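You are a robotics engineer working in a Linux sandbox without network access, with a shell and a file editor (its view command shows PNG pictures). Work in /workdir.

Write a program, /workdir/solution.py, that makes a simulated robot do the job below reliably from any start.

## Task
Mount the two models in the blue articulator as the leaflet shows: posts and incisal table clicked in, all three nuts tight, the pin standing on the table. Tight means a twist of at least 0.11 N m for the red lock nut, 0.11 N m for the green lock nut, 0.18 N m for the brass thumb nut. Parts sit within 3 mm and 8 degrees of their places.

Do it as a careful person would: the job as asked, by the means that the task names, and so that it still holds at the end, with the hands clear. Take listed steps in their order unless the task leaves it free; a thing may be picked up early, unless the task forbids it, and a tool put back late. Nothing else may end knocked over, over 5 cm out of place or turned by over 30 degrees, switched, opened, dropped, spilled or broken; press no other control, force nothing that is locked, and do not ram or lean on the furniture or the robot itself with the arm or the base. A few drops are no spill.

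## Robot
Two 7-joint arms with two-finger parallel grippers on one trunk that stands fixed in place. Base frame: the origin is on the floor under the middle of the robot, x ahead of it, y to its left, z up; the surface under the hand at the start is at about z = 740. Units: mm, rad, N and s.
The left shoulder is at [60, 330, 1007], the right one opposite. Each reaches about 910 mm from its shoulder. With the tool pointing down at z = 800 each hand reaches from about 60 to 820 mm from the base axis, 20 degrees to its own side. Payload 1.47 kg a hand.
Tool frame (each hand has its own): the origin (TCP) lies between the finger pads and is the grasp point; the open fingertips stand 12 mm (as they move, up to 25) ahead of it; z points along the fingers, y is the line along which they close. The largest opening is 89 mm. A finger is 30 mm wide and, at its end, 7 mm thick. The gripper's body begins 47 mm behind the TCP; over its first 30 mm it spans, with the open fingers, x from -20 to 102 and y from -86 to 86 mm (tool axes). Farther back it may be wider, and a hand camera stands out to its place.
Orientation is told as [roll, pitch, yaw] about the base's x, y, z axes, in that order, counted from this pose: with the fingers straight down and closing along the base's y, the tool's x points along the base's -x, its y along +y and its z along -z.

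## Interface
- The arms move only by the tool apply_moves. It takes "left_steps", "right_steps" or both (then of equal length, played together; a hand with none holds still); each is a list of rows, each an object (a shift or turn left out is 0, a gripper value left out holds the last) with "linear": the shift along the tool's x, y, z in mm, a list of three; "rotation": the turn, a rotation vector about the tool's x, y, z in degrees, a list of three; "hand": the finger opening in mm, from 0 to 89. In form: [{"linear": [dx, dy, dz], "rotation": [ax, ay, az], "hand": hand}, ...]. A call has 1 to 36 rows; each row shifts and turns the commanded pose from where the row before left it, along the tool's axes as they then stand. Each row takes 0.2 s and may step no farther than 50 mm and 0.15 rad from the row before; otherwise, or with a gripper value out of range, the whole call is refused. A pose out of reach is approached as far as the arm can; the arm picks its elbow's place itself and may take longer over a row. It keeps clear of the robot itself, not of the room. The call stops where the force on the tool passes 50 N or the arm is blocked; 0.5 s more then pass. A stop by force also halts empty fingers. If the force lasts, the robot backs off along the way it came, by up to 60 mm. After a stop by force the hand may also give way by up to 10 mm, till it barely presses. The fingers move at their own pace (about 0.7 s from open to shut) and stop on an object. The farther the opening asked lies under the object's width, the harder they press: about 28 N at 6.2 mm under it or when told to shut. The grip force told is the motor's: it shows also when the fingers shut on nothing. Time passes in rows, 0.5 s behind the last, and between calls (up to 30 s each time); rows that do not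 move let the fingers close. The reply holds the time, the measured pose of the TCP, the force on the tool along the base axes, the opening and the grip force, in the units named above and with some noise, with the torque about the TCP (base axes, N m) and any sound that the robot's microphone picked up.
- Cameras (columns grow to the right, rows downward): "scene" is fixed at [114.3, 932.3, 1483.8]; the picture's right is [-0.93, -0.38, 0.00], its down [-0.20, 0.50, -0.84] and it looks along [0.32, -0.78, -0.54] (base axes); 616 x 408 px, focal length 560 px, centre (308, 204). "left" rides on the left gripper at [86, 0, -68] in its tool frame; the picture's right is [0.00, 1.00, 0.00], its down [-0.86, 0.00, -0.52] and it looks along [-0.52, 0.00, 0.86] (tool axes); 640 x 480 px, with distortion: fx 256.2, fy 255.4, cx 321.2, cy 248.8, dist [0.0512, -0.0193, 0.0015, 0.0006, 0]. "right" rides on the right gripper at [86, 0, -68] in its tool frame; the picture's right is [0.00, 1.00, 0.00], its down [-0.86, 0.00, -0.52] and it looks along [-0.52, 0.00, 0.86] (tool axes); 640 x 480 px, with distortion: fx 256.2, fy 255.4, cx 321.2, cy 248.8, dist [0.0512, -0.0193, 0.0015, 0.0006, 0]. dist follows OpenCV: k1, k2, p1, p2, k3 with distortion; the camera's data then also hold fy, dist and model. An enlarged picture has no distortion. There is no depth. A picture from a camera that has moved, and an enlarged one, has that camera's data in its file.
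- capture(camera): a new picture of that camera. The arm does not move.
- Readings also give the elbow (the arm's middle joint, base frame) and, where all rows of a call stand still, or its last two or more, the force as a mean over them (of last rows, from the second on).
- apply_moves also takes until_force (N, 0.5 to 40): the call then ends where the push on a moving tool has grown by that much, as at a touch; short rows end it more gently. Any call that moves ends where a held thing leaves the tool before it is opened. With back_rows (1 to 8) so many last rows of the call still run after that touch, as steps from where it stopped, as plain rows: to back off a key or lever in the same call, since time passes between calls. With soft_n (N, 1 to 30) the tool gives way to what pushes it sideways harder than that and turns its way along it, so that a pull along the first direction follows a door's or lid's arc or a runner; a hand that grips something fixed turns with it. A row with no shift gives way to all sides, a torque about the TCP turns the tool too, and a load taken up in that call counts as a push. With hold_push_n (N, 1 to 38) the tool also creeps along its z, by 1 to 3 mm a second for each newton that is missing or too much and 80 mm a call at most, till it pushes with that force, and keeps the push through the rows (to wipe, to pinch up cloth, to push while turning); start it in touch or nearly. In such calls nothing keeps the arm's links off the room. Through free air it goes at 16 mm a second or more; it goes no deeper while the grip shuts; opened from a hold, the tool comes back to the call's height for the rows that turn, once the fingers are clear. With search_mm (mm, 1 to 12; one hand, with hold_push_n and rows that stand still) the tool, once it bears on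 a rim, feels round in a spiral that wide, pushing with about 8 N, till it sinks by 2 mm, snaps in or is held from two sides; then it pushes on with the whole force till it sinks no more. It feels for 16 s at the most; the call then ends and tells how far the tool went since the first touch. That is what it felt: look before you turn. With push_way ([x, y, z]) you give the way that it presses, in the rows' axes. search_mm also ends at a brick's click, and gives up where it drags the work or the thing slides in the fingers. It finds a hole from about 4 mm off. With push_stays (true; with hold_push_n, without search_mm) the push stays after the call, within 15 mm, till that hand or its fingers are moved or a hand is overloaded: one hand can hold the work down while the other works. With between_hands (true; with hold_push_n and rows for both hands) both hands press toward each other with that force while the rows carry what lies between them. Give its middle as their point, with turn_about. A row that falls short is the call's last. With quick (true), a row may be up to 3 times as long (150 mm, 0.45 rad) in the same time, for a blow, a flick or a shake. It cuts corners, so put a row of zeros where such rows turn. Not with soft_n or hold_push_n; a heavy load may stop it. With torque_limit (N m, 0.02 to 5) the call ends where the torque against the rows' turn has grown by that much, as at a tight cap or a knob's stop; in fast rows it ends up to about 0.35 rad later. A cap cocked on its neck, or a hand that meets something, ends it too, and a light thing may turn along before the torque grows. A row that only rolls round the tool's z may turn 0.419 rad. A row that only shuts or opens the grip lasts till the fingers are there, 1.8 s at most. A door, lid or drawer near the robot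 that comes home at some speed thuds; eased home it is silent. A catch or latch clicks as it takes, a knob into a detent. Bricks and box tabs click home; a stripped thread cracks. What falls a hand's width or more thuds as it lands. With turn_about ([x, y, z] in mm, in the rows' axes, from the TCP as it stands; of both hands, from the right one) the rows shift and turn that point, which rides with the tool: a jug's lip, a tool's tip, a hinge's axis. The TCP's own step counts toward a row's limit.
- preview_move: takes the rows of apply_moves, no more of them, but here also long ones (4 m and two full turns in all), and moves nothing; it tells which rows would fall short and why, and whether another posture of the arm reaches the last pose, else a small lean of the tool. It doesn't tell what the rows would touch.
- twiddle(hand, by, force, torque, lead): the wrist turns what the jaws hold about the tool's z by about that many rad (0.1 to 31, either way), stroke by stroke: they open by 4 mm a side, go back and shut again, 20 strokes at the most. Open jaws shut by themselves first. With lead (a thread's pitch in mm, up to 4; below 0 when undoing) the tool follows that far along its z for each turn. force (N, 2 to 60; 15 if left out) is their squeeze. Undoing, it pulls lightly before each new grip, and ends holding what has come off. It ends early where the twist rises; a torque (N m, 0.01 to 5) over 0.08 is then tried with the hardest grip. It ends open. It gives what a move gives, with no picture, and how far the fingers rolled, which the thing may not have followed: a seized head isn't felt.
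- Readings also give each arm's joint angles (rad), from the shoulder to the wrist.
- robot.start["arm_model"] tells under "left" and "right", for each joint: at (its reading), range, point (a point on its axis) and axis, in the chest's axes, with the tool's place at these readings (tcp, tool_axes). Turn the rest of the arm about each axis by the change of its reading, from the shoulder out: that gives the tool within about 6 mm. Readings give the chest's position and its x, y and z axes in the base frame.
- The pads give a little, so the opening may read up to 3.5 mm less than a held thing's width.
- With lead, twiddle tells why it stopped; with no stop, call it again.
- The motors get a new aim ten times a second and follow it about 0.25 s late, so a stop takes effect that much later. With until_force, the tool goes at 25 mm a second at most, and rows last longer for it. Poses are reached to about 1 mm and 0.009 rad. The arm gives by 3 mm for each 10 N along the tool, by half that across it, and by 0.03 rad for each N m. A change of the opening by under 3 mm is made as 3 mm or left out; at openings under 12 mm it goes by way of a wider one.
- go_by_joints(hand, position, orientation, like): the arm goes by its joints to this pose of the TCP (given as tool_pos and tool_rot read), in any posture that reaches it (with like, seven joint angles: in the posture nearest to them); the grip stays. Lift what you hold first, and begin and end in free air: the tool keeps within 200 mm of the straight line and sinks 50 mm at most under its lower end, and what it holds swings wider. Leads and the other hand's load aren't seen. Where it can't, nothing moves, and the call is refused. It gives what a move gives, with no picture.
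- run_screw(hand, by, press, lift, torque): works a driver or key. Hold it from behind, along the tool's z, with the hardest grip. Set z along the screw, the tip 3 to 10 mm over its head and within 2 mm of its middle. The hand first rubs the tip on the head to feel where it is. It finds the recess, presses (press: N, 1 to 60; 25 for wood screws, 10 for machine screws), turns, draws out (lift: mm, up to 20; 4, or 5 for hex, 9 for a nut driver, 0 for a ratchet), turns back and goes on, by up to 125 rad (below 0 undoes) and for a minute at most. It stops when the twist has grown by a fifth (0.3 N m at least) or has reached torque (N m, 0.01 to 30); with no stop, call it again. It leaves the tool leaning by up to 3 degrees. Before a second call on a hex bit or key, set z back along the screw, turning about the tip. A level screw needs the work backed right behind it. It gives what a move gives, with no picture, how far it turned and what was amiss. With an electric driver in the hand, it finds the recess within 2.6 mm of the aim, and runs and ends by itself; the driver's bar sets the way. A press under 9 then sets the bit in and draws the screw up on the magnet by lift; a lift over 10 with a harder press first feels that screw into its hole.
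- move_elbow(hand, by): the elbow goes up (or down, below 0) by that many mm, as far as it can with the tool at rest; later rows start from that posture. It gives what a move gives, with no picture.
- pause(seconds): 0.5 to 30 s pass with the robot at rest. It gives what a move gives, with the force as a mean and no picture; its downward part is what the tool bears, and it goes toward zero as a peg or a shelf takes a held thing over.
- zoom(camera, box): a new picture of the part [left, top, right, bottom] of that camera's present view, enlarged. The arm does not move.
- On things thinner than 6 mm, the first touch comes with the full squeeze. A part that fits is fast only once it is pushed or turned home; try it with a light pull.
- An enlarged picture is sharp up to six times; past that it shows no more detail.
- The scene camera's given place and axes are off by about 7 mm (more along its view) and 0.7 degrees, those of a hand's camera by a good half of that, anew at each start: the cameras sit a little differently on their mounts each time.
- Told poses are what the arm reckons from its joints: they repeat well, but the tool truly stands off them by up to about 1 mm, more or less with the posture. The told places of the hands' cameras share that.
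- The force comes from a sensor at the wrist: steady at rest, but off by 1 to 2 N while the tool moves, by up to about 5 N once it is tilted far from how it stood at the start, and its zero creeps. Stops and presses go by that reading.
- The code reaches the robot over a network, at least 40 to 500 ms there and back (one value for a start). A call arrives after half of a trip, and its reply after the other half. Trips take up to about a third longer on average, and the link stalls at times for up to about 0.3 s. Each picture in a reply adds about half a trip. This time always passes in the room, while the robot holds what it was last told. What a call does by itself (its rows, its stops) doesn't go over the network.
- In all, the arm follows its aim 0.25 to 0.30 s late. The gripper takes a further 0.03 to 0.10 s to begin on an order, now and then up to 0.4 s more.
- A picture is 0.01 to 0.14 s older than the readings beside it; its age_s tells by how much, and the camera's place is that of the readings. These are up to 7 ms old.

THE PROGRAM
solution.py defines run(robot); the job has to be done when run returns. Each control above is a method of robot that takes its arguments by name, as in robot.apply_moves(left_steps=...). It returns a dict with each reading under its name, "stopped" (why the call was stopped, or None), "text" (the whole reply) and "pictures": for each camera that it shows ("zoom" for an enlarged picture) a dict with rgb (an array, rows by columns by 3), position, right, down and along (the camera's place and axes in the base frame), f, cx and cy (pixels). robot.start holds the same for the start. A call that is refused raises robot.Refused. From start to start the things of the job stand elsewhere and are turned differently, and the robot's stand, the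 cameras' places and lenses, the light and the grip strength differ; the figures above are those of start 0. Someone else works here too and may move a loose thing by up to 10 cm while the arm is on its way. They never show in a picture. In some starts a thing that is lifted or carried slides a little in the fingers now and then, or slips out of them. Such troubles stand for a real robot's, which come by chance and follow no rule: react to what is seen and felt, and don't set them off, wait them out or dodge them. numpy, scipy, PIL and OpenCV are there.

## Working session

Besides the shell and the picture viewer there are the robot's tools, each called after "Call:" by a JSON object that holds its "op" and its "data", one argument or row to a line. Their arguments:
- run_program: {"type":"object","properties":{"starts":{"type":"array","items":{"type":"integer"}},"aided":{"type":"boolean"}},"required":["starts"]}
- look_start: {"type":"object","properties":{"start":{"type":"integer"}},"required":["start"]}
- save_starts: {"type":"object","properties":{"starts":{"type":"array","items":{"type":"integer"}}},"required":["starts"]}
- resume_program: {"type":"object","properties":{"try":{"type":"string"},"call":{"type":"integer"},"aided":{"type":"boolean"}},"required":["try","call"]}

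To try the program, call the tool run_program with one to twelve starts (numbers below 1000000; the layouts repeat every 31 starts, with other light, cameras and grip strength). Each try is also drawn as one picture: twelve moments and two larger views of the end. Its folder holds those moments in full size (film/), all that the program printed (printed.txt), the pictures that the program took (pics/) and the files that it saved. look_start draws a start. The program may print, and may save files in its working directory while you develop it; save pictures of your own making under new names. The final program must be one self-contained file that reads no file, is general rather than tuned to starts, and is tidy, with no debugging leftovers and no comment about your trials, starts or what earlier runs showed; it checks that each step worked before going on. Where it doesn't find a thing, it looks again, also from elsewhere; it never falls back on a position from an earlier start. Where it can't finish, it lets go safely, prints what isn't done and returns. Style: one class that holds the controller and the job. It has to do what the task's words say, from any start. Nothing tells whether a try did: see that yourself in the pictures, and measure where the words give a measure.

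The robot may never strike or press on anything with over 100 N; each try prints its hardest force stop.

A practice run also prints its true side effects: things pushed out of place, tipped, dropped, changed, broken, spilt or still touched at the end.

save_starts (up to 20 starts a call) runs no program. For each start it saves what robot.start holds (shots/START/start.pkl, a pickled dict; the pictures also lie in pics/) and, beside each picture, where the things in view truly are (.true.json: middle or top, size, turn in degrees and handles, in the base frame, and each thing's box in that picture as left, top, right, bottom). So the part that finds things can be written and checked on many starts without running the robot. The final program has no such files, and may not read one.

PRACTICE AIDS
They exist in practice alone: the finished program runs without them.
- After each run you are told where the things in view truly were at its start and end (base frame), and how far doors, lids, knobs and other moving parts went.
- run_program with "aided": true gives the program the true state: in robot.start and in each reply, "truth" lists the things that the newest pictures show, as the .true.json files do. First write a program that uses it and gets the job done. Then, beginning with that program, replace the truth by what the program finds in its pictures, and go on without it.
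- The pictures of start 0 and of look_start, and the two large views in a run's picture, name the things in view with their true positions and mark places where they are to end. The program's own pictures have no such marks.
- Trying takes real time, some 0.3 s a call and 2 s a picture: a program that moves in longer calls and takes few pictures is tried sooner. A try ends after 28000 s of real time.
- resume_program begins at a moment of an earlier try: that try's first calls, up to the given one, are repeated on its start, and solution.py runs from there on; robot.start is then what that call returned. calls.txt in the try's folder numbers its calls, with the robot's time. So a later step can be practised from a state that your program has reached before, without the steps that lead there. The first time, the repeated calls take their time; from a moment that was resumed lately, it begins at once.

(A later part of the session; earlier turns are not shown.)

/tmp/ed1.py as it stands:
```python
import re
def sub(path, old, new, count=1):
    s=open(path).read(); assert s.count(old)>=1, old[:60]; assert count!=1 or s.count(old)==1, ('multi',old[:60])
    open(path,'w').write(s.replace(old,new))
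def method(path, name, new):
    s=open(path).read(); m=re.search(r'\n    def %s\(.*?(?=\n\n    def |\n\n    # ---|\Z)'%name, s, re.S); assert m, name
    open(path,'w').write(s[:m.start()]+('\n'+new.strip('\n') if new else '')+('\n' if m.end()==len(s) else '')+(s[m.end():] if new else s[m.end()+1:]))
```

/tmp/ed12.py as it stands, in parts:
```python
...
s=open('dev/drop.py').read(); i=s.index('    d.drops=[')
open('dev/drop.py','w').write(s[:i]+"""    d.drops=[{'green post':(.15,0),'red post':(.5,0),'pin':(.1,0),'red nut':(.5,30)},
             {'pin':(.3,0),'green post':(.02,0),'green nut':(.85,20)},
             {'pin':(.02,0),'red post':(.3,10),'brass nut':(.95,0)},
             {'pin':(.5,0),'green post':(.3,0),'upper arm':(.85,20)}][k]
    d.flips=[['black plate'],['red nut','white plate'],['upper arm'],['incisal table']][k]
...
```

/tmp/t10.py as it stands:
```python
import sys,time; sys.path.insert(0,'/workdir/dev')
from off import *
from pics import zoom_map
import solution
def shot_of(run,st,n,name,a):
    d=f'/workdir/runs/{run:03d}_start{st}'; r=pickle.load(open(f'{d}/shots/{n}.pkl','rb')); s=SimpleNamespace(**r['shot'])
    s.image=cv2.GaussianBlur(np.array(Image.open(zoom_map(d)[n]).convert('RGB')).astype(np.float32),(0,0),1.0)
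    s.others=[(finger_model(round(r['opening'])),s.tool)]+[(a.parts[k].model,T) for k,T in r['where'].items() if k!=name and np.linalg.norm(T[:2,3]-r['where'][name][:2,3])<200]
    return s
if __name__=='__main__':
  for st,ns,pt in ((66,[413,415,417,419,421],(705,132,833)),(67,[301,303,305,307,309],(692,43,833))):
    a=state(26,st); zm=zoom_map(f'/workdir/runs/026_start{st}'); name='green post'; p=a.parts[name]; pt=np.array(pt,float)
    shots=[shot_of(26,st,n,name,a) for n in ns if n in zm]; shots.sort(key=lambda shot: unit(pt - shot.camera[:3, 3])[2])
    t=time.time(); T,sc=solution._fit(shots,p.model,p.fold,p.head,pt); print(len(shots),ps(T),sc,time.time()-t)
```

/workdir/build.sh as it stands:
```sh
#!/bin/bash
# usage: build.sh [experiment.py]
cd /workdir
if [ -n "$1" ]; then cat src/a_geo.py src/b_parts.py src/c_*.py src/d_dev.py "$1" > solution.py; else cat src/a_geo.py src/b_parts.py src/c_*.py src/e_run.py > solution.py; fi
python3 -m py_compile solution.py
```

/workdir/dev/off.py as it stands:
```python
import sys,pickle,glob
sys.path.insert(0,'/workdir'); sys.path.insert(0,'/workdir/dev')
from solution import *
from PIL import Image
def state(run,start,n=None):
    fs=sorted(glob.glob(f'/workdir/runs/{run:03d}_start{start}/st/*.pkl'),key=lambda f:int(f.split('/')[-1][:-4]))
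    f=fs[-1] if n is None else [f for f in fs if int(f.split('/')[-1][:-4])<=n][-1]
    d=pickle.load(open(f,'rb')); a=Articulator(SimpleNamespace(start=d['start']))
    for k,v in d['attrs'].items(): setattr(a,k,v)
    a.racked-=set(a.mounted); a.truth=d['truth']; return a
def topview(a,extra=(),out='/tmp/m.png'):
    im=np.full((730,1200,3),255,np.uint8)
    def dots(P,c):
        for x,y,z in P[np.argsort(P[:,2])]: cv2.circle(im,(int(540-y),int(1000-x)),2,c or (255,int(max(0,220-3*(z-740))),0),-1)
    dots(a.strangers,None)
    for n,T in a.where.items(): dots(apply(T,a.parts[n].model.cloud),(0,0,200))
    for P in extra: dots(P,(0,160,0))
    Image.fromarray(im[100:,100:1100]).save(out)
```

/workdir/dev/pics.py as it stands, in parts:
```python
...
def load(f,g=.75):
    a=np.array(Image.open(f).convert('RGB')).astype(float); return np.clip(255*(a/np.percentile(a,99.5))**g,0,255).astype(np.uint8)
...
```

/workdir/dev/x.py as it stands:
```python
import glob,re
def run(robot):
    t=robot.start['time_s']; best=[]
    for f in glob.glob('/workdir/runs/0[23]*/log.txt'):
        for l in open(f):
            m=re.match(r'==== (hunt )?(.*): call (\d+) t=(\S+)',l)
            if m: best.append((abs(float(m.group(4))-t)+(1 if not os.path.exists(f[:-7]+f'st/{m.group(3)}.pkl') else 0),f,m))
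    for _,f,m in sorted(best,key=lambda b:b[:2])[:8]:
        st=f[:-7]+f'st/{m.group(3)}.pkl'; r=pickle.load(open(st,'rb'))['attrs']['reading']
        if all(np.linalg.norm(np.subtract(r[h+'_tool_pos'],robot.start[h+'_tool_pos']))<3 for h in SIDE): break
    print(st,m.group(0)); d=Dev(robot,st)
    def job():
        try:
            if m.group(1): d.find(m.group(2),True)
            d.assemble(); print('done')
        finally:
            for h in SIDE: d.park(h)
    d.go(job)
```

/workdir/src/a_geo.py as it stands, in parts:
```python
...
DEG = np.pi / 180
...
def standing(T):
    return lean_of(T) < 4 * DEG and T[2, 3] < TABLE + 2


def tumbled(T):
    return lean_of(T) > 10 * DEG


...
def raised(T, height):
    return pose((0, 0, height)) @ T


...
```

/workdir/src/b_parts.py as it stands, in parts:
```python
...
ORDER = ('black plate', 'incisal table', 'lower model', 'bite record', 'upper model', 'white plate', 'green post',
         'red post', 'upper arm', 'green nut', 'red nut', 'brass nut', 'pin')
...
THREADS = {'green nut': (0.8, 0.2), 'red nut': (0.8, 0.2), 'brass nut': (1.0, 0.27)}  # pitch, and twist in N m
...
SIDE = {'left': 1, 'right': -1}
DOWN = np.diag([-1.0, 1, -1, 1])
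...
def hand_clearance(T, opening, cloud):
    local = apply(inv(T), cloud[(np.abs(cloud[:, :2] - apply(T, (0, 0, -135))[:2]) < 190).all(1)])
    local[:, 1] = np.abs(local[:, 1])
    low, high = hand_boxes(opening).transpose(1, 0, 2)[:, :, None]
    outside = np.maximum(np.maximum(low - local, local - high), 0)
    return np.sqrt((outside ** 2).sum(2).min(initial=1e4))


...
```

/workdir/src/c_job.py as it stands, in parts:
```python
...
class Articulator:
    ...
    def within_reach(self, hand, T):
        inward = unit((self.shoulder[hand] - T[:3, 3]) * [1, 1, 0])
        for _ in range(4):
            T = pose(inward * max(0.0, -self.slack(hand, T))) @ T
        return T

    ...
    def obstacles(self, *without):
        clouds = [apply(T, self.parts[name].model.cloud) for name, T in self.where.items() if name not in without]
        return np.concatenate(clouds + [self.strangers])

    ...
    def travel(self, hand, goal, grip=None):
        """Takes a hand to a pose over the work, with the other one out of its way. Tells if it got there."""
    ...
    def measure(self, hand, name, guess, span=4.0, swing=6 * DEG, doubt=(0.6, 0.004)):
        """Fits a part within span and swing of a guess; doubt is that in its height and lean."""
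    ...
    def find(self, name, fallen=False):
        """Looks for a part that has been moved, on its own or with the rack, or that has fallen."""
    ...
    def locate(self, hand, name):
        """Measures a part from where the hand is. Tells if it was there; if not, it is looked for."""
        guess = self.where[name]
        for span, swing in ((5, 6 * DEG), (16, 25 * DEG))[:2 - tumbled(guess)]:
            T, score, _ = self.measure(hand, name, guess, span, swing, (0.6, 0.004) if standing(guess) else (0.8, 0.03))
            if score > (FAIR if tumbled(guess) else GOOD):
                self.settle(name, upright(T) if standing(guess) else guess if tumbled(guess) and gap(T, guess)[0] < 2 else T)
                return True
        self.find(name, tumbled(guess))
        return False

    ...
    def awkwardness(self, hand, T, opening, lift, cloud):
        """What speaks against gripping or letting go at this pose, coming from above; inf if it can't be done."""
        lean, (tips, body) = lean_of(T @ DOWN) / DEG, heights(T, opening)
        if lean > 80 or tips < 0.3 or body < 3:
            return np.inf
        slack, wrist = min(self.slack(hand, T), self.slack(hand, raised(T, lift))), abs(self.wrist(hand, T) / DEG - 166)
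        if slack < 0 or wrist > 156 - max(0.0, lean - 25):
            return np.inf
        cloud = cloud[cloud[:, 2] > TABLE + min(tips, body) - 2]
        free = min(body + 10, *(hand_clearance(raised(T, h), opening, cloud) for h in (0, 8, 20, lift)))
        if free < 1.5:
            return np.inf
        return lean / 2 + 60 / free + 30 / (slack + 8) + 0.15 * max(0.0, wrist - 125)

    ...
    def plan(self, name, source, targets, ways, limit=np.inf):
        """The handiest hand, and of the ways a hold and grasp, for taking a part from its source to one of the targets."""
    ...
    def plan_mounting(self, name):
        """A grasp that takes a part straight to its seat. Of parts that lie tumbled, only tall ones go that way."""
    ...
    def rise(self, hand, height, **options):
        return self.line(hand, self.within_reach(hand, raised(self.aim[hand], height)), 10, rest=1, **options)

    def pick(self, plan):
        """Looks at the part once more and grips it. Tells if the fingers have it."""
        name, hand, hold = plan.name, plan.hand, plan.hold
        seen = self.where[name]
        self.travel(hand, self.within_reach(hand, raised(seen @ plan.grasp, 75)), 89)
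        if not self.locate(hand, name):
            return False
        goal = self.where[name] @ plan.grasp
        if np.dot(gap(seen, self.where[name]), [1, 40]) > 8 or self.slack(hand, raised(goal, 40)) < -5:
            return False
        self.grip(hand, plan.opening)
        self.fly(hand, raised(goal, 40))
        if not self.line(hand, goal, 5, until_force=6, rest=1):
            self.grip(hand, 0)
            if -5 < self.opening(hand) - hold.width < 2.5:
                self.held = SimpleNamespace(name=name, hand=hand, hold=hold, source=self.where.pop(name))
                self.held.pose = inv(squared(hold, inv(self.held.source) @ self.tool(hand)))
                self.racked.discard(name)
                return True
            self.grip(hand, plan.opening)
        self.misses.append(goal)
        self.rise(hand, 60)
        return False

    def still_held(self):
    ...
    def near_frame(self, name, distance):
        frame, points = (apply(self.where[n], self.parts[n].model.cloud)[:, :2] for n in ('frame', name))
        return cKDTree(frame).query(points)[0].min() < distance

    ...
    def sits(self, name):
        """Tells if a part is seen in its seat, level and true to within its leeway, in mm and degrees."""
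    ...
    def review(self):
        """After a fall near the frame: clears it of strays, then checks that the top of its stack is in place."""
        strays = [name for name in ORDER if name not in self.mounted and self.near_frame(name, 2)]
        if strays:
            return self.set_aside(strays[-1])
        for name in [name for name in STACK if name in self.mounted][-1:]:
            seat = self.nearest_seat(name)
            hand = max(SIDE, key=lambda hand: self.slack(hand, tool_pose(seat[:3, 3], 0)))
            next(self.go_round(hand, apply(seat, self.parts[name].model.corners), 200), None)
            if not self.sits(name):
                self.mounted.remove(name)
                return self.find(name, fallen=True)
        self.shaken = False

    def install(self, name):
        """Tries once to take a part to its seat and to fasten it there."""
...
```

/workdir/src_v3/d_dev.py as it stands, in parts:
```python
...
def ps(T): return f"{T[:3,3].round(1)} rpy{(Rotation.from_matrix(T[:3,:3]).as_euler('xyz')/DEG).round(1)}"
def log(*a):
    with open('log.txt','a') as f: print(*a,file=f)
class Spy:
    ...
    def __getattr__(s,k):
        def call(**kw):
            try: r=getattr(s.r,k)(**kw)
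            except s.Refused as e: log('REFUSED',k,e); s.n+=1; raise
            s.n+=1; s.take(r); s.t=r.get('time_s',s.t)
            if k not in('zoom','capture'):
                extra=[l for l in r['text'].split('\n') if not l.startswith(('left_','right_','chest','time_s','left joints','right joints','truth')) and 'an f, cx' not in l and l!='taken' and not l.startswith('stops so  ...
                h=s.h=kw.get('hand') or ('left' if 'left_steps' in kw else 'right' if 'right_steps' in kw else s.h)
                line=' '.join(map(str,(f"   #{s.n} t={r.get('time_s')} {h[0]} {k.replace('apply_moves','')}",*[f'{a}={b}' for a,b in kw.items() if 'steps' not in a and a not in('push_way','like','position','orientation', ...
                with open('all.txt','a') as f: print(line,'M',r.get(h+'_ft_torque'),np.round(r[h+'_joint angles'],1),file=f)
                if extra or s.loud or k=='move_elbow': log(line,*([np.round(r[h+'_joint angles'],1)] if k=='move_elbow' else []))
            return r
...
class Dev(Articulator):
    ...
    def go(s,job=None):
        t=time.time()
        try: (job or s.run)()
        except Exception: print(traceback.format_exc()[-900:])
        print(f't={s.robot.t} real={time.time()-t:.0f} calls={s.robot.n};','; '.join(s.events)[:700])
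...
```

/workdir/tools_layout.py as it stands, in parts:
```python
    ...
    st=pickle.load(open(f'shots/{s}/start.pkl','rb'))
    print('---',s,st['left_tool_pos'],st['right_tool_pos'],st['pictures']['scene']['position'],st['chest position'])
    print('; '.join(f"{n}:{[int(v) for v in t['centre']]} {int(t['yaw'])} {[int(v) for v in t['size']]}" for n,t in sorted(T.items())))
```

Call:
{"op": "resume_program", "data": {
  "try": "029_start71",
  "call": 523,
  "aided": true
}}

```text
start 71: the program ran to its end; ended at 1097 s after 85 calls; force stops 0; side effects: none; picture: runs/034_start71/film.png
truly, at the start (base frame, mm): articulator frame middle [629.0, -24.0, 750.0], turned -98.0 degrees; incisal pin middle [758.0, 102.0, 789.0], turned -77.0 degrees; black mounting plate middle [625.0, 137.0, 746.0], turned 171.0 degrees; white mounting plate middle [630.0, 229.0, 755.0], turned -46.0 degrees; yellow lower model middle [451.0, 229.0, 752.0], turned -156.0 degrees; purple bite record middle [459.0, -169.0, 744.0], turned 45.0 degrees; green upper model middle [472.0, -27.0, 754.0], turned -41.0 degrees; upper arm middle [694.0, -207.0, 748.0], turned -138.0 degrees; red post middle [750.0, 148.0, 793.0], turned -77.0 degrees; red lock nut middle [430.0, 136.0, 747.0], turned 16.0 degrees; green post middle [738.0, 198.0, 793.0], turned -77.0 degrees; green lock nut middle [744.0, 11.0, 747.0], turned 71.0 degrees; incisal table middle [400.0, -277.0, 747.0], turned -152.0 degrees; brass thumb nut middle [349.0, -164.0, 747.0], turned -15.0 degrees; small steel ring middle [549.0, 345.0, 767.0], turned -90.0 degrees; large steel ring middle [549.0, 425.0, 767.0], turned -90.0 degrees
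truly, at the end (base frame, mm): articulator frame middle [615.0, -17.0, 750.0], turned -86.0 degrees; incisal pin middle [758.0, 101.0, 789.0], turned -77.0 degrees; black mounting plate middle [622.0, -16.0, 758.0], turned 94.0 degrees; white mounting plate middle [623.0, -15.0, 824.0], turned -87.0 degrees; yellow lower model middle [622.0, -16.0, 772.0], turned -86.0 degrees; purple bite record middle [619.0, -16.0, 784.0], turned -86.0 degrees; green upper model middle [622.0, -16.0, 800.0], turned -86.0 degrees; upper arm middle [614.0, -16.0, 825.0], turned -88.0 degrees; red post middle [673.0, 33.0, 792.0], turned -87.0 degrees; red lock nut middle [430.0, 136.0, 747.0], turned 16.0 degrees; green post middle [678.0, -59.0, 792.0], turned -88.0 degrees; green lock nut middle [490.0, 2.0, 747.0], turned 139.0 degrees; incisal table middle [560.0, -20.0, 760.0], turned -176.0 degrees; brass thumb nut middle [349.0, -164.0, 747.0], turned -15.0 degrees; left incisor segment middle [570.0, -486.0, 765.0], turned -90.0 degrees; bridge die middle [569.0, -452.0, 763.0], turned -90.0 degrees
/workdir/runs/021_start1/st/432.pkl ==== brass nut: call 432 t=1027.2
Traceback (most recent call last):
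  File "solution.py", line 1754, in go
    try: (job or s.run)()
         ~~~~~~~~~~~~~~^^
  File "solution.py", line 1776, in job
    d.assemble(); print('done')
    ~~~~~~~~~~^^
  File "solution.py", line 1602, in assemble
    raise RuntimeError(f'the {name} does not go into its seat')
RuntimeError: the brass nut does not go into its seat

t=1096.8 real=80 calls=517; #433 fly short 623 mm; #435 survey ['brass nut']; #438 pick failed brass nut; #441 survey ['brass nut']; #444 pick failed brass nut; #447 survey ['brass nut']; #450 pick failed brass nut; #453 survey ['brass nut']; #456 pick failed brass nut; #459 survey ['brass nut']; #462 pick failed brass nut; #465 survey ['brass nut']; #468 pick failed brass nut; #471 survey ['brass nut']; #474 pick failed brass nut; #477 survey ['brass nut']; #480 pick failed brass nut; #483 survey ['brass nut']; #486 pick failed brass nut; #489 survey ['brass nut']; #492 pick failed brass nut; #495 survey ['brass nut']; #498 pick failed brass nut; #501 survey ['brass nut']; #504 pick failed brass nut; #507 survey ['bra
```

```bash
cd /workdir; cut -c1-230 runs/032_start68/log.txt | sed -n 1,90p
```

```text
==== hunt pin: call 595 t=1734.5
  #615 any way 5 shots 0.35 [606.2 -46.2 744.7] rpy[ 88.1  -4.2 -82.8] from [528. -55. 746.]
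  #624 any way 5 shots 0.12 [809.2 -59.  780.9] rpy[ 117.     2.4 -165. ] from [786.  19. 737.]
  #638 any way 5 shots 0.15 [ 723.8 -552.3  745.4] rpy[ 90.2  -4.5 179.6] from [ 735. -462.  758.]
!! hunt pin False lean 0
  hunted [599.5 -46.5 740. ] rpy[  0.    0.  -89.9]  err[36.5  3.5 38. ] tilt 87 real 112
==== hunt pin: call 640 t=1862.6
  #661 any way 5 shots 0.34 [ 615.6 -151.5  759. ] rpy[ 88.9  -0.5 170.1] from [633. -80. 773.]
  #672 any way 5 shots 0.54 [605.8 -44.3 742.6] rpy[ 86.1   0.7 -81.4] from [530. -56. 746.]
!! hunt pin True lean 86
  hunted [605.8 -44.3 742.6] rpy[ 86.1   0.7 -81.4]  err[ 0.4 -0.8  0.5] tilt 87 real 84
!! review
  #679 measure frame 0.64 [ 575.2 -114.8  740.1] rpy[   0.     0.  -100.6] d=[-0.5  0.   0.1] err[-0.2  0.4  0.6] -1
  #680 measure upper arm 0.73 [ 575.5 -113.6  816.8] rpy[   0.1   -0.  -101.3] d=[-1.2  0.1  0.3] err[ 0.2  0.1 -0.3] -0
==== pin: call 680 t=1984.2
!! aside pin
  approach -0.9,-0.3 -1.0,-0.4 -0.3,-0.7 -0.1,-0.8 -0.1,0.1
   #689 t=2036.8 l  until_force=6 [590.9, -44.8, 771.0] F [-0.3, -0.1, -0.4] w 0.0 | stopped in row 8 (left hand): TOUCH; 
==== hunt pin: call 690 t=2039.0
  #715 any way 5 shots 0.46 [591.4 -40.4 742.5] rpy[ 86.3   6.1 -82.7] from [514. -51. 745.]
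!! hunt pin True lean 86
  hunted [591.4 -40.4 742.5] rpy[ 86.3   6.1 -82.7]  err[-0.1 -0.1  0.3] tilt 87 real 58
==== pin: call 717 t=2102.6
PICK pin right lean 26 hand lean 62 turn 270 cost 64
   #720 t=2119.1 r move_elbow by=150 [502.6, -53.1, 840.8] F [-8.9, -5.0, 10.9] w 90.1 | right hand out of reach, approached as far as the arm can: row 1 [ 1.2  0.3 -0.5  2.4 -2.1  0.7  2.7]
!! fly short 13 mm
  #725 measure pin 0.45 [590.  -41.3 739.8] rpy[ 84.5   6.1 -81.8] d=[ 1.  -2.7  1.4] err[-1.4 -1.8 -1.1] tilt 87
   #729 t=2143.3 r  until_force=6 [503.0, -54.0, 790.9] F [1.1, 0.9, 1.8] w 24.4 | stopped in row 5 (right hand): TOUCH; 
!! pick failed pin
==== pin: call 730 t=2145.7
PICK pin right lean 24 hand lean 61 turn 285 cost 63
  #732 measure pin 0.46 [590.3 -39.  739.9] rpy[ 84.    6.1 -82.4] d=[-2.2 -0.1 -0.7] err[-1.   0.9 -0.7] tilt 87
   #735 t=2155.7 r  until_force=6 [502.7, -49.8, 780.4] F [1.2, 0.5, 1.3] w 24.8 | stopped in row 8 (right hand): TOUCH; 
!! pick failed pin
==== pin: call 736 t=2158.0
PICK pin right lean 37 hand lean 48 turn 270 cost 64
  #738 measure pin 0.08 [594.2 -42.4 739.7] rpy[ 83.3   5.9 -83.7] d=[ 3.9  0.6 -3.4] err[-11.2 -61.6  -0.4] tilt 87
==== hunt pin: call 738 t=2160.9
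   #742 t=2174.1 r move_elbow by=150 [481.3, -50.5, 927.8] F [0.9, -0.1, 1.0] w 88.8 | right hand out of reach, approached as far as the arm can: row 1 [-0.8  0.2  1.5  2.2 -0.5  0.8 -2.2]
  #764 any way 5 shots 0.16 [545.1 -83.2 819.5] rpy[ 158.2   -0.6 -139.6] from [536. -55. 757.]
  #775 any way 5 shots 0.43 [597.1 -11.5 739.8] rpy[  84.5    1.3 -125.1] from [534.  34. 744.]
!! hunt pin True lean 84
  hunted [597.1 -11.5 739.8] rpy[  84.5    1.3 -125.1]  err[-1.  -1.  -1.1] tilt 87 real 91
!! pick failed pin
==== pin: call 777 t=2270.6
PICK pin right lean 24 hand lean 60 turn 270 cost 62
  #779 measure pin 0.50 [596.9 -10.3 738.6] rpy[  83.5    1.4 -124.8] d=[-0.8 -1.3  0.7] err[-1.2 -0.1 -1.5] tilt 87
   #785 t=2295.8 r move_elbow by=150 [524.3, 37.6, 806.2] F [0.9, 1.5, 1.3] w 13.9 | right hand out of reach, approached as far as the arm can: row 1 [ 1.2  0.7 -0.3  1.7 -1.1  1.1  2.4]
  #787 held pin 0.84 change [-0.2  1.5  0.8] rpy[0.6 0.8 0. ] w=13.9 err[-0.7  0.2 -0.3] tilt 2
  #788 measure frame 0.08 [ 580.4 -109.7  739.9] rpy[  0.   -0.  -94.9] d=[-6.   4.2 -0.1] err[-13.1 -23.1   0.4] 28
  #789 measure frame 0.24 [587.8 -99.5 739.9] rpy[  -0.   -0. -126.] d=[-17.3   9.5  -0.1] err[-4.5 -9.7  0.4] -3
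!! survey ['frame']
!! survey ['frame']
   #831 t=2409.6 r  [464.7, -474.4, 992.5] F [1.5, -0.3, 0.9] w 0.0 | heard: thud, thud / stopped in row 11 (right hand): the held thing left the tool; the commanded pose is now the measured one
!! fly short 56 mm
   #832 t=2411.2 r go_by_joints [460.5, -529.9, 987.3] F [1.4, -0.1, 1.1] w 0.0 | heard: thud
```

```bash
cd /workdir && cut -c1-230 runs/033_start75/log.txt | sed -n 1,90p
```

```text
==== hunt pin: call 755 t=2073.6
  #772 any way 5 shots 0.40 [627.5  75.2 742. ] rpy[ 86.2   3.7 172.7] from [637. 153. 743.]
!! hunt pin True lean 86
  hunted [627.5  75.2 742. ] rpy[ 86.2   3.7 172.7]  err[-0.2 -0.2 -0.1] tilt 87 real 43
!! review
  #781 measure frame 0.67 [621.2  11.8 740. ] rpy[  0.1  -0.  -97.7] d=[0.1 0.2 0. ] err[-0.3 -0.4  0.5] 0
  #782 measure upper arm 0.74 [621.6  12.2 817. ] rpy[  0.1  -0.  -97.1] d=[-0.5  0.4  0.5] err[0.2 0.3 0. ] -0
==== pin: call 782 t=2144.2
PICK pin left lean 37 hand lean 49 turn 285 cost 65
  #784 measure pin 0.41 [628.1  76.6 744.6] rpy[ 86.2   3.7 171.8] d=[-0.5  2.4  1.6] err[1.  1.1 2.4] tilt 87
!! held pin 0.32 1mm 2deg
  #791 held pin 0.32 change [ 0.9 -0.3 -1. ] rpy[-0.5 -1.6  0. ] w=14.1 err[ 2.1 -3.3 -0.1] tilt 5
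  #792 measure frame 0.66 [620.9  11.5 740.2] rpy[  0.1   0.1 -97.6] d=[ 0.3 -0.2  0.2] err[-0.6 -0.7  0.7] 0
  #793 measure upper arm 0.80 [621.5  11.9 817. ] rpy[  0.1   0.3 -97. ] d=[-0.   0.1 -0.1] err[ 0.  -0.1 -0. ] 0
!! put back pin
  PUT DOWN [491.4  68.9 746.9] rpy[  90.   15. -105.] lean 90 hand lean 55
!! held pin 0.32 11mm 4deg
  #796 held pin 0.32 change [-3.3 10.7  1.3] rpy[ 3.3  1.4 -0. ] w=14.1 err[-1.3  4.9 10.9] tilt 92
  approach -0.2,-0.3 0.2,-0.9 0.3,-0.0
   #800 t=2183.4 l  until_force=4 [407.5, 89.7, 771.4] F [-1.9, -0.5, 2.0] w 14.1 | stopped in row 3 (left hand): TOUCH; 
  touch [ 0.1 -0.  10.2] 0.1
==== hunt pin: call 804 t=2190.4
   #806 t=2197.9 l move_elbow by=150 [389.4, 92.1, 911.6] F [-0.8, -0.3, 1.4] w 88.8 | left hand out of reach, approached as far as the arm can: row 1 [ 1.5  0.2 -0.9  2.  -3.1 -0.8  0.5]
  #827 any way 5 shots 0.54 [491.4  61.8 742.3] rpy[  86.2   -1.7 -108.5] from [417.  87. 744.]
!! hunt pin True lean 86
  hunted [491.4  61.8 742.3] rpy[  86.2   -1.7 -108.5]  err[-0.2  0.5  0.2] tilt 87 real 45
!! set_in failed pin
==== pin: call 830 t=2255.7
PICK pin left lean 18 hand lean 68 turn 270 cost 63
   #832 t=2268.7 l move_elbow by=150 [405.4, 92.0, 839.0] F [-2.2, -0.7, 2.2] w 88.8 | left hand out of reach, approached as far as the arm can: row 1 [-0.3 -0.1  1.1  2.8 -2.6  0.9  3. ]
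   #833 t=2273.7 l  [454.8, 502.2, 977.8] F [-0.4, -0.7, 1.4] w 88.8 | left hand out of reach, approached as far as the arm can: row 12 (row 12: joint 3, 5 at its end (1 is at the shoulder); short by 30.0 mm and 0.122 rad)
!! fly short 30 mm
  #837 measure pin 0.46 [491.1  62.9 741.7] rpy[  85.4   -1.6 -107.8] d=[-0.9 -0.7  0.7] err[-0.7  1.1  0.1] tilt 87
   #843 t=2296.9 l  [406.2, 91.5, 801.4] F [-1.7, -0.8, 1.8] w 0.0 | stopped in row 5 (left hand): the held thing left the tool; the commanded pose is now the measured one
==== hunt pin: call 844 t=2298.3
   #847 t=2308.9 l move_elbow by=150 [430.9, 71.8, 912.8] F [-0.7, -0.4, 1.5] w 88.8 | left hand out of reach, approached as far as the arm can: row 1 [ 1.4  0.4 -0.9  1.8 -2.9 -0.8  0.3]
  #870 any way 5 shots 0.48 [492.   62.3 742.6] rpy[  86.3   -1.6 -110.4] from [419.  89. 744.]
!! hunt pin True lean 86
  hunted [492.   62.3 742.6] rpy[  86.3   -1.6 -110.4]  err[-0.2  0.3  0.4] tilt 87 real 53
!! set_in failed pin
==== pin: call 873 t=2369.8
PICK pin left lean 18 hand lean 68 turn 270 cost 63
   #876 t=2385.3 l move_elbow by=150 [407.6, 95.6, 838.8] F [-2.5, -0.6, 2.4] w 88.8 | left hand out of reach, approached as far as the arm can: row 1 [ 0.2 -0.   0.6  2.9 -2.7  0.9  3. ]
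   #877 t=2390.1 l  [457.2, 502.2, 977.9] F [-1.2, -0.2, 2.0] w 88.8 | left hand out of reach, approached as far as the arm can: row 12 (row 12: joint 3, 5 at its end (1 is at the shoulder); short by 29.0 mm and 0.122 rad)
!! fly short 29 mm
  #881 measure pin 0.48 [491.6  63.5 741.3] rpy[  85.2   -1.5 -109.5] d=[-1.1 -1.4  0.8] err[-0.8  0.9 -0.2] tilt 87
   #887 t=2416.0 l  [520.5, 24.6, 924.6] F [-1.8, -0.2, 1.5] w 14.1 | left hand out of reach, approached as far as the arm can: row 20 (row 20: joint 6 at its end (1 is at the shoulder); short by 5.0 mm and 0.052 rad)
!! fly short 42 mm
   #888 t=2417.2 l move_elbow by=150 [520.3, 24.4, 924.8] F [-1.2, -0.3, 1.7] w 14.1 | left hand out of reach, approached as far as the arm can: row 1 [ 0.8  1.2 -0.9  0.5 -2.4 -1.6  1.7]
REFUSED go_by_joints it found no way there; nothing moved
   #893 t=2427.5 l  [538.2, 68.1, 955.0] F [-1.5, -0.1, 1.6] w 14.1 | left hand out of reach, approached as far as the arm can: row 13 (row 13: joint 6 at its end (1 is at the shoulder); short by 23.0 mm and 0.052 rad)
!! fly short 61 mm
  #894 held pin 0.78 change [ 0.5 -0.8  0.2] rpy[-0.6  0.7 -0. ] w=14.1 err[-0.2  0.3  0.5] tilt 3
  #895 measure frame 0.71 [621.2  12.2 739.9] rpy[  0.    0.1 -97.6] d=[-0.7  0.2 -0.1] err[-0.3 -0.   0.4] 0
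  #896 measure upper arm 0.77 [621.6  12.6 816.8] rpy[  0.1   0.1 -97. ] d=[ 0.1 -0.1 -0.2] err[ 0.2  0.6 -0.2] 0
!! put back pin
  PUT DOWN [470.7  44.2 741.6] rpy[  75.    0. -150.] lean 75 hand lean 57
   #897 t=2430.3 l move_elbow by=150 [538.1, 68.3, 955.2] F [-1.9, -0.2, 1.8] w 14.1 | left hand out of reach, approached as far as the arm can: row 1 [ 0.8  1.2 -1.   0.5 -2.5 -1.7  1.4]
REFUSED go_by_joints it found no way there; nothing moved
  #903 held pin 0.85 change [0.2 0.1 0. ] rpy[ 0.1 -0.1 -0. ] w=14.1 err[-0.9 -0.   0.2] tilt 76
  approach 0.6,0.1 1.2,-0.5 0.2,-0.0
  touch [ 0.2  0.5 -7.9] 0.4
==== hunt pin: call 911 t=2459.3
   #912 t=2460.5 l move_elbow by=150 [428.4, 117.3, 842.6] F [-2.7, -0.2, 1.8] w 88.5 | left hand out of reach, approached as far as the arm can: row 1 [ 0.4  0.5 -0.4  2.7 -1.1 -1.1  0.1]
  #933 any way 5 shots 0.54 [471.9  41.6 742.7] rpy[  86.5   -2.6 -150.1] from [433. 110. 743.]
!! hunt pin True lean 86
  hunted [471.9  41.6 742.7] rpy[  86.5   -2.6 -150.1]  err[-0.4 -0.1  0.3] tilt 87 real 48
!! set_in failed pin
==== pin: call 935 t=2516.1
PICK pin left lean 24 hand lean 63 turn 270 cost 64
   #937 t=2529.9 l move_elbow by=150 [427.3, 120.9, 840.9] F [-3.0, 0.1, 2.1] w 88.5 | left hand out of reach, approached as far as the arm can: row 1 [-2.8 -0.6  2.8  2.7 -1.1 -1.3  0.1]
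  #942 measure pin 0.60 [470.7  42.3 741. ] rpy[  84.6   -2.6 -150.3] d=[ 0.7 -1.7  1.2] err[-1.4  0.6  0. ] tilt 87
   #948 t=2554.0 l move_elbow by=150 [426.6, 119.5, 807.7] F [-2.8, 0.2, 1.8] w 14.1 | left hand out of reach, approached as far as the arm can: row 1 [ 0.1  0.1  0.1  2.7  2.1  0.9 -2.8]
  #951 held pin 0.78 change [-0.2  0.6 -0.1] rpy[0.6 1.6 0. ] w=14.1 err[-0.9 -0.7  0.1] tilt 3
  #952 measure frame 0.67 [621.   11.3 739.8] rpy[  0.1   0.1 -97.5] d=[ 0.9 -0.1 -0.2] err[-0.5 -0.9  0.3] 0
  #953 measure upper arm 0.77 [621.3  11.8 816.8] rpy[  0.1   0.2 -97. ] d=[-0.1 -0.1  0.1] err[-0.1 -0.2 -0.2] 0
  approach 0.2,-0.2 -0.1,-0.4 -0.1,-0.4 0.3,0.7 0.2,-0.6 -0.1,-0.4 0.0,-0.4 0.4,1.0
   #963 t=2586.5 l  until_force=5 [548.9, 3.5, 857.4] F [-1.6, -0.2, 2.4] w 14.1 | stopped in row 16 (left hand): TOUCH; 
  touch [ 0.2 -0.6  0. ] 0.1
  offset [-0.6  0.2  0.1] rpy[-0.1  0.  -0.1] F[-1.6 -0.2  2.4] bias 1.6
   #964 t=2589.3 l  hold_push_n=4.6 soft_n=1 [548.4, 3.9, 857.3] F [-0.3, -0.3, 4.2] w 14.1 | 
  offset [ 0.7 -0.4  0.1] rpy[-0.5 -0.3  0.5] F[-0.3 -0.3  4.2] bias 1.6
  #969 measure frame 0.67 [621.1  11.7 740. ] rpy[  0.1   0.1 -97.5] d=[-0.4  0.1  0. ] err[-0.4 -0.5  0.5] 0
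  #970 measure pin 0.77 [558.2  21.  767.3] rpy[  0.3  -1.6 142.5] d=[ 1.9 -0.   0.3] err[-0.7  0.4  0.3] tilt 2
```

```bash
cd /workdir && export OMP_NUM_THREADS=1 && grep "#71[89]\|#72[0-9]" runs/032_start68/all.txt | cut -c1-200; cat > /tmp/t17.py <<'EOF'
import sys,time; sys.path.insert(0,'/workdir/dev')
from off import *
a=state(32,68,717); pl=a.plan_mounting('pin'); T=a.where['pin']@pl.grasp; c=a.obstacles()
print(pl.hand,ps(T@DOWN)); print([(h,round(hand_clearance(raised(T,h),89,c),1),round(hand_clearance(raised(T,h),pl.opening,c),1)) for h in (0,20,40,75,100,125)])
print(a.truth['articulator frame']['centre'],a.truth['articulator frame']['yaw'])
for n in (730,736,777): t=state(32,68,n).truth['articulator frame']; print(n,t['centre'],t['yaw'])
EOF
python3 /tmp/t17.py | sed 's/np.float64//g'
```

```text
   #718 t=2116.3 r  [499.6, -52.4, 841.9] F [-7.1, -2.4, 7.4] w 89.1 |  M [-0.39, 0.32, -0.46] [ 1.2  0.3 -0.5  2.4 -2.   0.7  2.7]
   #719 t=2117.9 r  [502.5, -53.2, 840.8] F [-8.9, -5.2, 11.3] w 90.1 |  M [-0.54, 0.37, -0.54] [ 1.2  0.3 -0.5  2.4 -2.1  0.7  2.7]
   #720 t=2119.1 r move_elbow by=150 [502.6, -53.1, 840.8] F [-8.9, -5.0, 10.9] w 90.1 | right hand out of reach, approached as far as the arm can: row 1 M [-0.54, 0.32, -0.53] [ 1.2  0.3 -0.5  2.4 -2
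   #721 t=2125.2 r  [469.9, -530.2, 978.3] F [1.3, -1.3, 0.7] w 88.8 |  M [0.19, 0.18, 0.01] [-1.8  1.   1.9  2.  -0.9  1.6 -0.8]
   #722 t=2128.8 r go_by_joints [459.8, -529.9, 987.2] F [1.6, -0.8, 0.2] w 88.8 |  M [0.13, 0.22, 0.0] [-0.4 -0.1 -0.   2.1 -0.   1.1 -1.5]
   #723 t=2133.9 r  [500.7, -52.6, 841.1] F [-0.7, -1.1, 3.3] w 88.8 |  M [-0.23, 0.35, -0.21] [ 1.8  0.8 -0.9  2.5  0.9 -0.5  0.4]
   #724 t=2135.4 r  [501.3, -52.2, 841.0] F [-5.5, -2.4, 6.2] w 89.1 |  M [-0.37, 0.36, -0.43] [ 1.8  0.8 -0.8  2.5  0.9 -0.5  0.4]
   #726 t=2138.2 r  [502.9, -51.1, 840.5] F [-2.8, -1.7, 5.3] w 24.8 |  M [-0.2, 0.25, -0.21] [ 1.8  0.8 -0.8  2.5  0.9 -0.6  0.4]
   #727 t=2139.7 r  [502.7, -51.8, 804.7] F [1.7, 0.7, 1.4] w 24.4 |  M [-0.07, 0.31, -0.03] [ 1.7  0.9 -0.7  2.5  0.8 -0.6  0.5]
   #728 t=2141.3 r  [503.4, -53.9, 806.0] F [1.5, 0.7, 1.2] w 24.4 |  M [-0.08, 0.26, -0.04] [ 1.7  0.9 -0.7  2.5  0.8 -0.6  0.5]
   #729 t=2143.3 r  until_force=6 [503.0, -54.0, 790.9] F [1.1, 0.9, 1.8] w 24.4 | stopped in row 5 (right hand): TOUCH;  M [-0.11, 0.24, -0.06] [ 1.7  0.9 -0.7  2.4  0.8 -0.6  0.5]
right [503.  -51.1 765.6] rpy[ -3.9  61.7 175.9]
[(0, (0.0), (5.1)), (20, (0.0), (11.6)), (40, (0.0), (11.7)), (75, (0.0), (15.4)), (100, (12.6), (25.9)), (125, (37.3), (41.1))]
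[569.0, -114.0, 750.0] -100.0
730 [583.0, -98.0, 750.0] -114.0
736 [587.0, -86.0, 750.0] -123.0
777 [587.0, -86.0, 750.0] -123.0
```

```bash
cd /workdir && export OMP_NUM_THREADS=1 && cat > /tmp/e43.py <<'EOF'
exec(open('/tmp/ed1.py').read())
C='src/c_job.py'
sub(C,"""        seen = self.where[name]
        self.travel(hand, self.within_reach(hand, raised(seen @ plan.grasp, 75)), 89)
""","""        seen, cloud = self.where[name], self.obstacles()
        lookouts = [self.within_reach(hand, raised(seen @ plan.grasp, height)) for height in range(75, 180, 20)]
        self.travel(hand, max(lookouts, key=lambda T: min(12, hand_clearance(T, 89, cloud))), 89)
""")
sub(C,"""        self.misses.append(goal)
        self.rise(hand, 60)
""","""        self.misses.append(goal)
        self.shaken |= name in ORDER and self.near_frame(name, 45)
        self.rise(hand, 60)
""")
sub(C,"""        for span, swing in ((5, 6 * DEG), (16, 25 * DEG))[:2 - tumbled(guess)]:
            T, score, _ = self.measure(hand, name, guess, span, swing, (0.6, 0.004) if standing(guess) else (0.8, 0.03))
""","""        for span, swing in ((5, 6), (16, 25), (45, 45))[:3 if name == 'frame' else 2 - tumbled(guess)]:
            T, score, _ = self.measure(hand, name, guess, span, swing * DEG, (0.6, 0.004) if standing(guess) else (0.8, 0.03))
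""")
sub(C,"return lean / 2 + 60 / free","return lean / 2 + 0.25 * max(0.0, lean - 48) + 60 / free")
sub('dev/x.py',"glob.glob('/workdir/runs/0[23]*/log.txt')","glob.glob('/workdir/runs/029*/log.txt')+glob.glob('/workdir/runs/03*/log.txt')")
sub('dev/x.py',"if all(np.linalg.norm(np.subtract(r[h+'_tool_pos'],robot.start[h+'_tool_pos']))<3 for h in SIDE): break","if all(np.linalg.norm(np.subtract(r[h+'_tool_pos'],robot.start[h+'_tool_pos']))<3 for h in SIDE): break\n    else: print('NO STATE',t); return")
EOF
python3 /tmp/e43.py && ./build.sh dev/x.py; ls runs/029_start71/st | sort -n | tail -8; sed -n 230,250p runs/029_start71/log.txt | cut -c1-200; grep -n "^52[0-4]\|^ *52[0-4]" runs/029_start71/calls.txt | cut -c1-120; cat > /tmp/t18.py <<'EOF'
exec(open('/tmp/t10.py').read().split("if __name__")[0])
a=state(32,68,777); sh=shot_of(32,68,789,'pin',a); r=pickle.load(open('/workdir/runs/032_start68/shots/789.pkl','rb')) 
EOF
```

```text
409.pkl
479.pkl
508.pkl
523.pkl
628.pkl
727.pkl
836.pkl
937.pkl
==== green nut: call 508 t=979.4
!! aside green nut
PICK green nut left lean 16 hand lean 16 turn 165 cost 42
  #512 measure green nut 0.68 [744.1  10.2 740.2] rpy[-0. -0.  0.] d=[-0.8 -0.2  0.2] err[ 0.  -0.8  0.2]
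  PUT DOWN [470.   0. 740.] rpy[ 0.  0. 60.] lean 0 hand lean 16
!! DROP green nut at [514.   4. 844.]
==== hunt green nut: call 523 t=1014.3
  #542 any way 5 shots 0.35 [533.4   2.2 740.9] rpy[   5.1   -0.9 -113.4] from [532.   3. 747.]
!! hunt green nut False lean 0
  hunted [499.6   7.2 740. ] rpy[ 0.   0.  -0.8]  err[ -2.4   0.2 -73. ] tilt 20 real 48
!! survey ['green nut']
  #547 measure green nut 0.36 [533.8   2.4 739.8] rpy[-0.2 -0.1  0. ] d=[-0.2 -0.6 -0.2] err[ 31.8  -4.6 -73.2] tilt 20
!! review
!! aside green nut
PICK green nut left lean 32 hand lean 32 turn 135 cost 47
  #549 measure green nut 0.29 [532.8   2.9 740.1] rpy[ 0.  0. -0.] d=[-1.   0.5  0.1] err[ 30.8  -4.1 -72.9] tilt 20
  #550 measure green nut 0.30 [532.1   1.9 740.1] rpy[ 0.  0. -0.] d=[-1.7 -0.5  0.1] err[ 30.1  -5.1 -72.9] tilt 20
!! survey ['green nut']
  #553 measure green nut 0.36 [533.9   2.1 739.7] rpy[-0.2 -0.1  0. ] d=[-0.1 -0.9 -0.3] err[ 31.8  -4.9 -73.3] tilt 20
!! pick failed green nut
!! review
520:520 1011.2 s apply_moves
521:521 1013.1 s apply_moves
522:522 1014.3 s apply_moves
523:523 1020.6 s apply_moves
524:524 1020.7 s zoom
```

```bash
cd /workdir && export OMP_NUM_THREADS=1 && python3 - <<'EOF'
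exec(open('/tmp/ed1.py').read())
C='src/c_job.py'
sub(C,"""            if not self.sits(name):
                self.mounted.remove(name)""","""            if not self.sits(name) and not THREADS.keys() & self.mounted:
                self.mounted.remove(name)""")
sub('src/d_dev.py',"log('REFUSED',k,e); s.n+=1; raise","log('REFUSED',k,e); raise")
EOF
./build.sh dev/x.py
```

```text
(no output)
```

Call:
{"op": "resume_program", "data": {
  "try": "029_start71",
  "call": 522,
  "aided": true
}}

```text
start 71: the program ran to its end; ended at 1012 s after 0 calls; force stops 0; side effects: none; picture: runs/035_start71/film.png
truly, at the start (base frame, mm): articulator frame middle [629.0, -24.0, 750.0], turned -98.0 degrees; incisal pin middle [758.0, 102.0, 789.0], turned -77.0 degrees; black mounting plate middle [625.0, 137.0, 746.0], turned 171.0 degrees; white mounting plate middle [630.0, 229.0, 755.0], turned -46.0 degrees; yellow lower model middle [451.0, 229.0, 752.0], turned -156.0 degrees; purple bite record middle [459.0, -169.0, 744.0], turned 45.0 degrees; green upper model middle [472.0, -27.0, 754.0], turned -41.0 degrees; upper arm middle [694.0, -207.0, 748.0], turned -138.0 degrees; red post middle [750.0, 148.0, 793.0], turned -77.0 degrees; red lock nut middle [430.0, 136.0, 747.0], turned 16.0 degrees; green post middle [738.0, 198.0, 793.0], turned -77.0 degrees; green lock nut middle [744.0, 11.0, 747.0], turned 71.0 degrees; incisal table middle [400.0, -277.0, 747.0], turned -152.0 degrees; brass thumb nut middle [349.0, -164.0, 747.0], turned -15.0 degrees; small steel ring middle [549.0, 345.0, 767.0], turned -90.0 degrees; large steel ring middle [549.0, 425.0, 767.0], turned -90.0 degrees
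truly, at the end (base frame, mm): articulator frame middle [615.0, -17.0, 750.0], turned -86.0 degrees; incisal pin middle [758.0, 101.0, 789.0], turned -77.0 degrees; black mounting plate middle [622.0, -16.0, 758.0], turned 94.0 degrees; white mounting plate middle [623.0, -15.0, 824.0], turned -87.0 degrees; yellow lower model middle [622.0, -16.0, 772.0], turned -86.0 degrees; purple bite record middle [619.0, -16.0, 784.0], turned -86.0 degrees; green upper model middle [622.0, -16.0, 800.0], turned -86.0 degrees; upper arm middle [614.0, -16.0, 825.0], turned -88.0 degrees; red post middle [673.0, 33.0, 792.0], turned -87.0 degrees; red lock nut middle [430.0, 136.0, 747.0], turned 16.0 degrees; green post middle [678.0, -59.0, 792.0], turned -88.0 degrees; green lock nut middle [490.0, 2.0, 747.0], turned 139.0 degrees; incisal table middle [560.0, -20.0, 760.0], turned -176.0 degrees; brass thumb nut middle [349.0, -164.0, 747.0], turned -15.0 degrees; left incisor segment middle [570.0, -486.0, 765.0], turned -90.0 degrees; bridge die middle [569.0, -452.0, 763.0], turned -90.0 degrees
NO STATE 1011.8
```

Call:
{"op": "resume_program", "data": {
  "try": "029_start68",
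  "call": 595,
  "aided": true
}}

```text
start 68: the program ran to its end; ended at 2155 s after 135 calls; force stops 0; side effects: none; picture: runs/036_start68/film.png
truly, at the start (base frame, mm): articulator frame middle [567.0, -115.0, 750.0], turned -99.0 degrees; incisal pin middle [689.0, 14.0, 789.0], turned -90.0 degrees; black mounting plate middle [574.0, -237.0, 746.0], turned 179.0 degrees; white mounting plate middle [758.0, 101.0, 755.0], turned 108.0 degrees; yellow lower model middle [428.0, 9.0, 752.0], turned -62.0 degrees; purple bite record middle [700.0, -242.0, 744.0], turned -111.0 degrees; green upper model middle [598.0, 44.0, 754.0], turned 176.0 degrees; upper arm middle [688.0, -364.0, 748.0], turned -176.0 degrees; red post middle [692.0, 60.0, 793.0], turned -90.0 degrees; red lock nut middle [361.0, -156.0, 747.0], turned -110.0 degrees; green post middle [692.0, 112.0, 793.0], turned -90.0 degrees; green lock nut middle [466.0, -317.0, 747.0], turned 141.0 degrees; incisal table middle [685.0, -115.0, 747.0], turned -58.0 degrees; brass thumb nut middle [578.0, 144.0, 747.0], turned -41.0 degrees; small steel ring middle [499.0, 245.0, 767.0], turned -90.0 degrees; yellow silicone ring middle [584.0, 245.0, 767.0], turned -90.0 degrees
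truly, at the end (base frame, mm): articulator frame middle [569.0, -114.0, 750.0], turned -100.0 degrees; incisal pin middle [515.0, -103.0, 810.0], turned -9.0 degrees; black mounting plate middle [576.0, -115.0, 758.0], turned -101.0 degrees; white mounting plate middle [576.0, -114.0, 824.0], turned 75.0 degrees; yellow lower model middle [575.0, -114.0, 772.0], turned -102.0 degrees; purple bite record middle [572.0, -113.0, 784.0], turned -102.0 degrees; green upper model middle [575.0, -114.0, 800.0], turned -105.0 degrees; upper arm middle [568.0, -112.0, 825.0], turned -100.0 degrees; red post middle [636.0, -79.0, 791.0], turned -100.0 degrees; red lock nut middle [643.0, -81.0, 833.0], turned -86.0 degrees; green post middle [619.0, -170.0, 791.0], turned -100.0 degrees; green lock nut middle [626.0, -171.0, 833.0], turned 106.0 degrees; incisal table middle [514.0, -104.0, 760.0], turned -100.0 degrees; brass thumb nut middle [576.0, -114.0, 832.0], turned -91.0 degrees; three-tooth segment middle [520.0, -518.0, 765.0], turned -90.0 degrees; bridge die middle [519.0, -552.0, 763.0], turned -90.0 degrees
/workdir/runs/029_start68/st/595.pkl ==== hunt pin: call 595 t=1734.5
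done
t=2155.2 real=501 calls=730; #617 hunt pin False lean 0; #651 hunt pin True lean 87; #651 review; #656 aside pin; #690 hunt pin True lean 84
```

```bash
cd /workdir && export OMP_NUM_THREADS=1 && cp dev/x.py dev/x_auto.py && grep "#52[0-4]" runs/029_start71/all.txt | cut -c1-150; grep -c REFUSED runs/029_start71/log.txt; cat > dev/x.py <<'EOF'
def run(robot):
    d=Dev(robot,'/workdir/runs/029_start71/st/523.pkl'); print(robot.start['left_tool_pos'],robot.start['right_tool_pos'],robot.start['left_grip_width'])
    def job():
        d.find('green nut',True)
        for k in range(8):
            if 'green nut' in d.mounted: break
            d.review() if d.shaken else d.install('green nut')
    d.go(job)
EOF
./build.sh dev/x.py
```

```text
   #520 t=1009.6 l  [514.2, 3.6, 843.5] F [0.2, 0.2, 0.8] w 24.8 |  M [-0.03, 0.02, -0.01] [ 0.5  0.5  0.1  1.8 -0.   1.   0.4]
   #521 t=1011.2 l  [514.2, 3.6, 843.5] F [0.0, 0.1, 0.9] w 88.4 |  M [-0.03, -0.01, -0.01] [ 0.5  0.5  0.1  1.8 -0.   1.   0.4]
   #522 t=1013.1 l  [514.2, 3.6, 843.5] F [0.3, 0.2, 0.9] w 0.0 |  M [-0.04, 0.03, -0.01] [ 0.5  0.5  0.1  1.8 -0.   1.   0.4]
   #523 t=1014.3 l  [514.2, 3.6, 843.5] F [0.1, 0.2, 1.0] w 0.0 |  M [-0.03, 0.01, -0.01] [ 0.5  0.5  0.1  1.8 -0.   1.   0.4]
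   #524 t=1020.6 l  [443.7, 18.2, 919.4] F [0.6, -0.3, 0.1] w 88.7 |  M [0.04, 0.08, 0.0] [ 0.2 -0.   0.5  2.3 -0.2  0.7 -2.5]
1
```

Call:
{"op": "resume_program", "data": {
  "try": "029_start71",
  "call": 522,
  "aided": true
}}

```text
start 71: the program ran to its end; ended at 2199 s after 603 calls; force stops 0; side effects: none; picture: runs/037_start71/film.png
truly, at the start (base frame, mm): articulator frame middle [629.0, -24.0, 750.0], turned -98.0 degrees; incisal pin middle [758.0, 102.0, 789.0], turned -77.0 degrees; black mounting plate middle [625.0, 137.0, 746.0], turned 171.0 degrees; white mounting plate middle [630.0, 229.0, 755.0], turned -46.0 degrees; yellow lower model middle [451.0, 229.0, 752.0], turned -156.0 degrees; purple bite record middle [459.0, -169.0, 744.0], turned 45.0 degrees; green upper model middle [472.0, -27.0, 754.0], turned -41.0 degrees; upper arm middle [694.0, -207.0, 748.0], turned -138.0 degrees; red post middle [750.0, 148.0, 793.0], turned -77.0 degrees; red lock nut middle [430.0, 136.0, 747.0], turned 16.0 degrees; green post middle [738.0, 198.0, 793.0], turned -77.0 degrees; green lock nut middle [744.0, 11.0, 747.0], turned 71.0 degrees; incisal table middle [400.0, -277.0, 747.0], turned -152.0 degrees; brass thumb nut middle [349.0, -164.0, 747.0], turned -15.0 degrees; small steel ring middle [549.0, 345.0, 767.0], turned -90.0 degrees; large steel ring middle [549.0, 425.0, 767.0], turned -90.0 degrees
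truly, at the end (base frame, mm): articulator frame middle [615.0, -12.0, 750.0], turned -83.0 degrees; incisal pin middle [758.0, 101.0, 789.0], turned -77.0 degrees; black mounting plate middle [622.0, -11.0, 758.0], turned 97.0 degrees; white mounting plate middle [622.0, -10.0, 824.0], turned -82.0 degrees; yellow lower model middle [621.0, -11.0, 772.0], turned -83.0 degrees; purple bite record middle [618.0, -11.0, 784.0], turned -81.0 degrees; green upper model middle [621.0, -11.0, 800.0], turned -80.0 degrees; upper arm middle [618.0, -15.0, 831.0], turned -78.0 degrees; red post middle [668.0, 41.0, 792.0], turned -81.0 degrees; red lock nut middle [430.0, 136.0, 747.0], turned 16.0 degrees; green post middle [716.0, -111.0, 747.0], turned 17.0 degrees; green lock nut middle [430.0, -60.0, 747.0], turned -120.0 degrees; incisal table middle [560.0, -20.0, 760.0], turned -172.0 degrees; brass thumb nut middle [349.0, -164.0, 747.0], turned -15.0 degrees; large steel ring middle [549.0, 425.0, 767.0], turned -90.0 degrees; ring carrier middle [599.0, 560.0, 747.0], turned -90.0 degrees
[516.0, 3.4, 848.8] [462.9, -530.0, 996.7] 0.0
t=2199.5 real=1951 calls=1126; #524 fly short 9 mm; #543 hunt green nut True lean 179; #543 review; #546 fly short 12 mm; #549 aside green nut; #590 hunt green nut True lean 90; #590 aside green nut; #629 hunt green nut True lean 0; #696 search green nut; #702 held green nut 0.81 9mm 3deg; #714 search green nut; #717 put back green nut; #724 held green nut 0.91 1mm 5deg; #756 hunt green nut True lean 0; #756 set_in failed green nut; #833 put back green nut; #845 set_in failed green nut; #927 put back green nut; #943 set_in failed green nut; #1024 put back green nut; #1039 set_in failed green nut; #1112 put back green nut; #1126 set_in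 failed green nut
```

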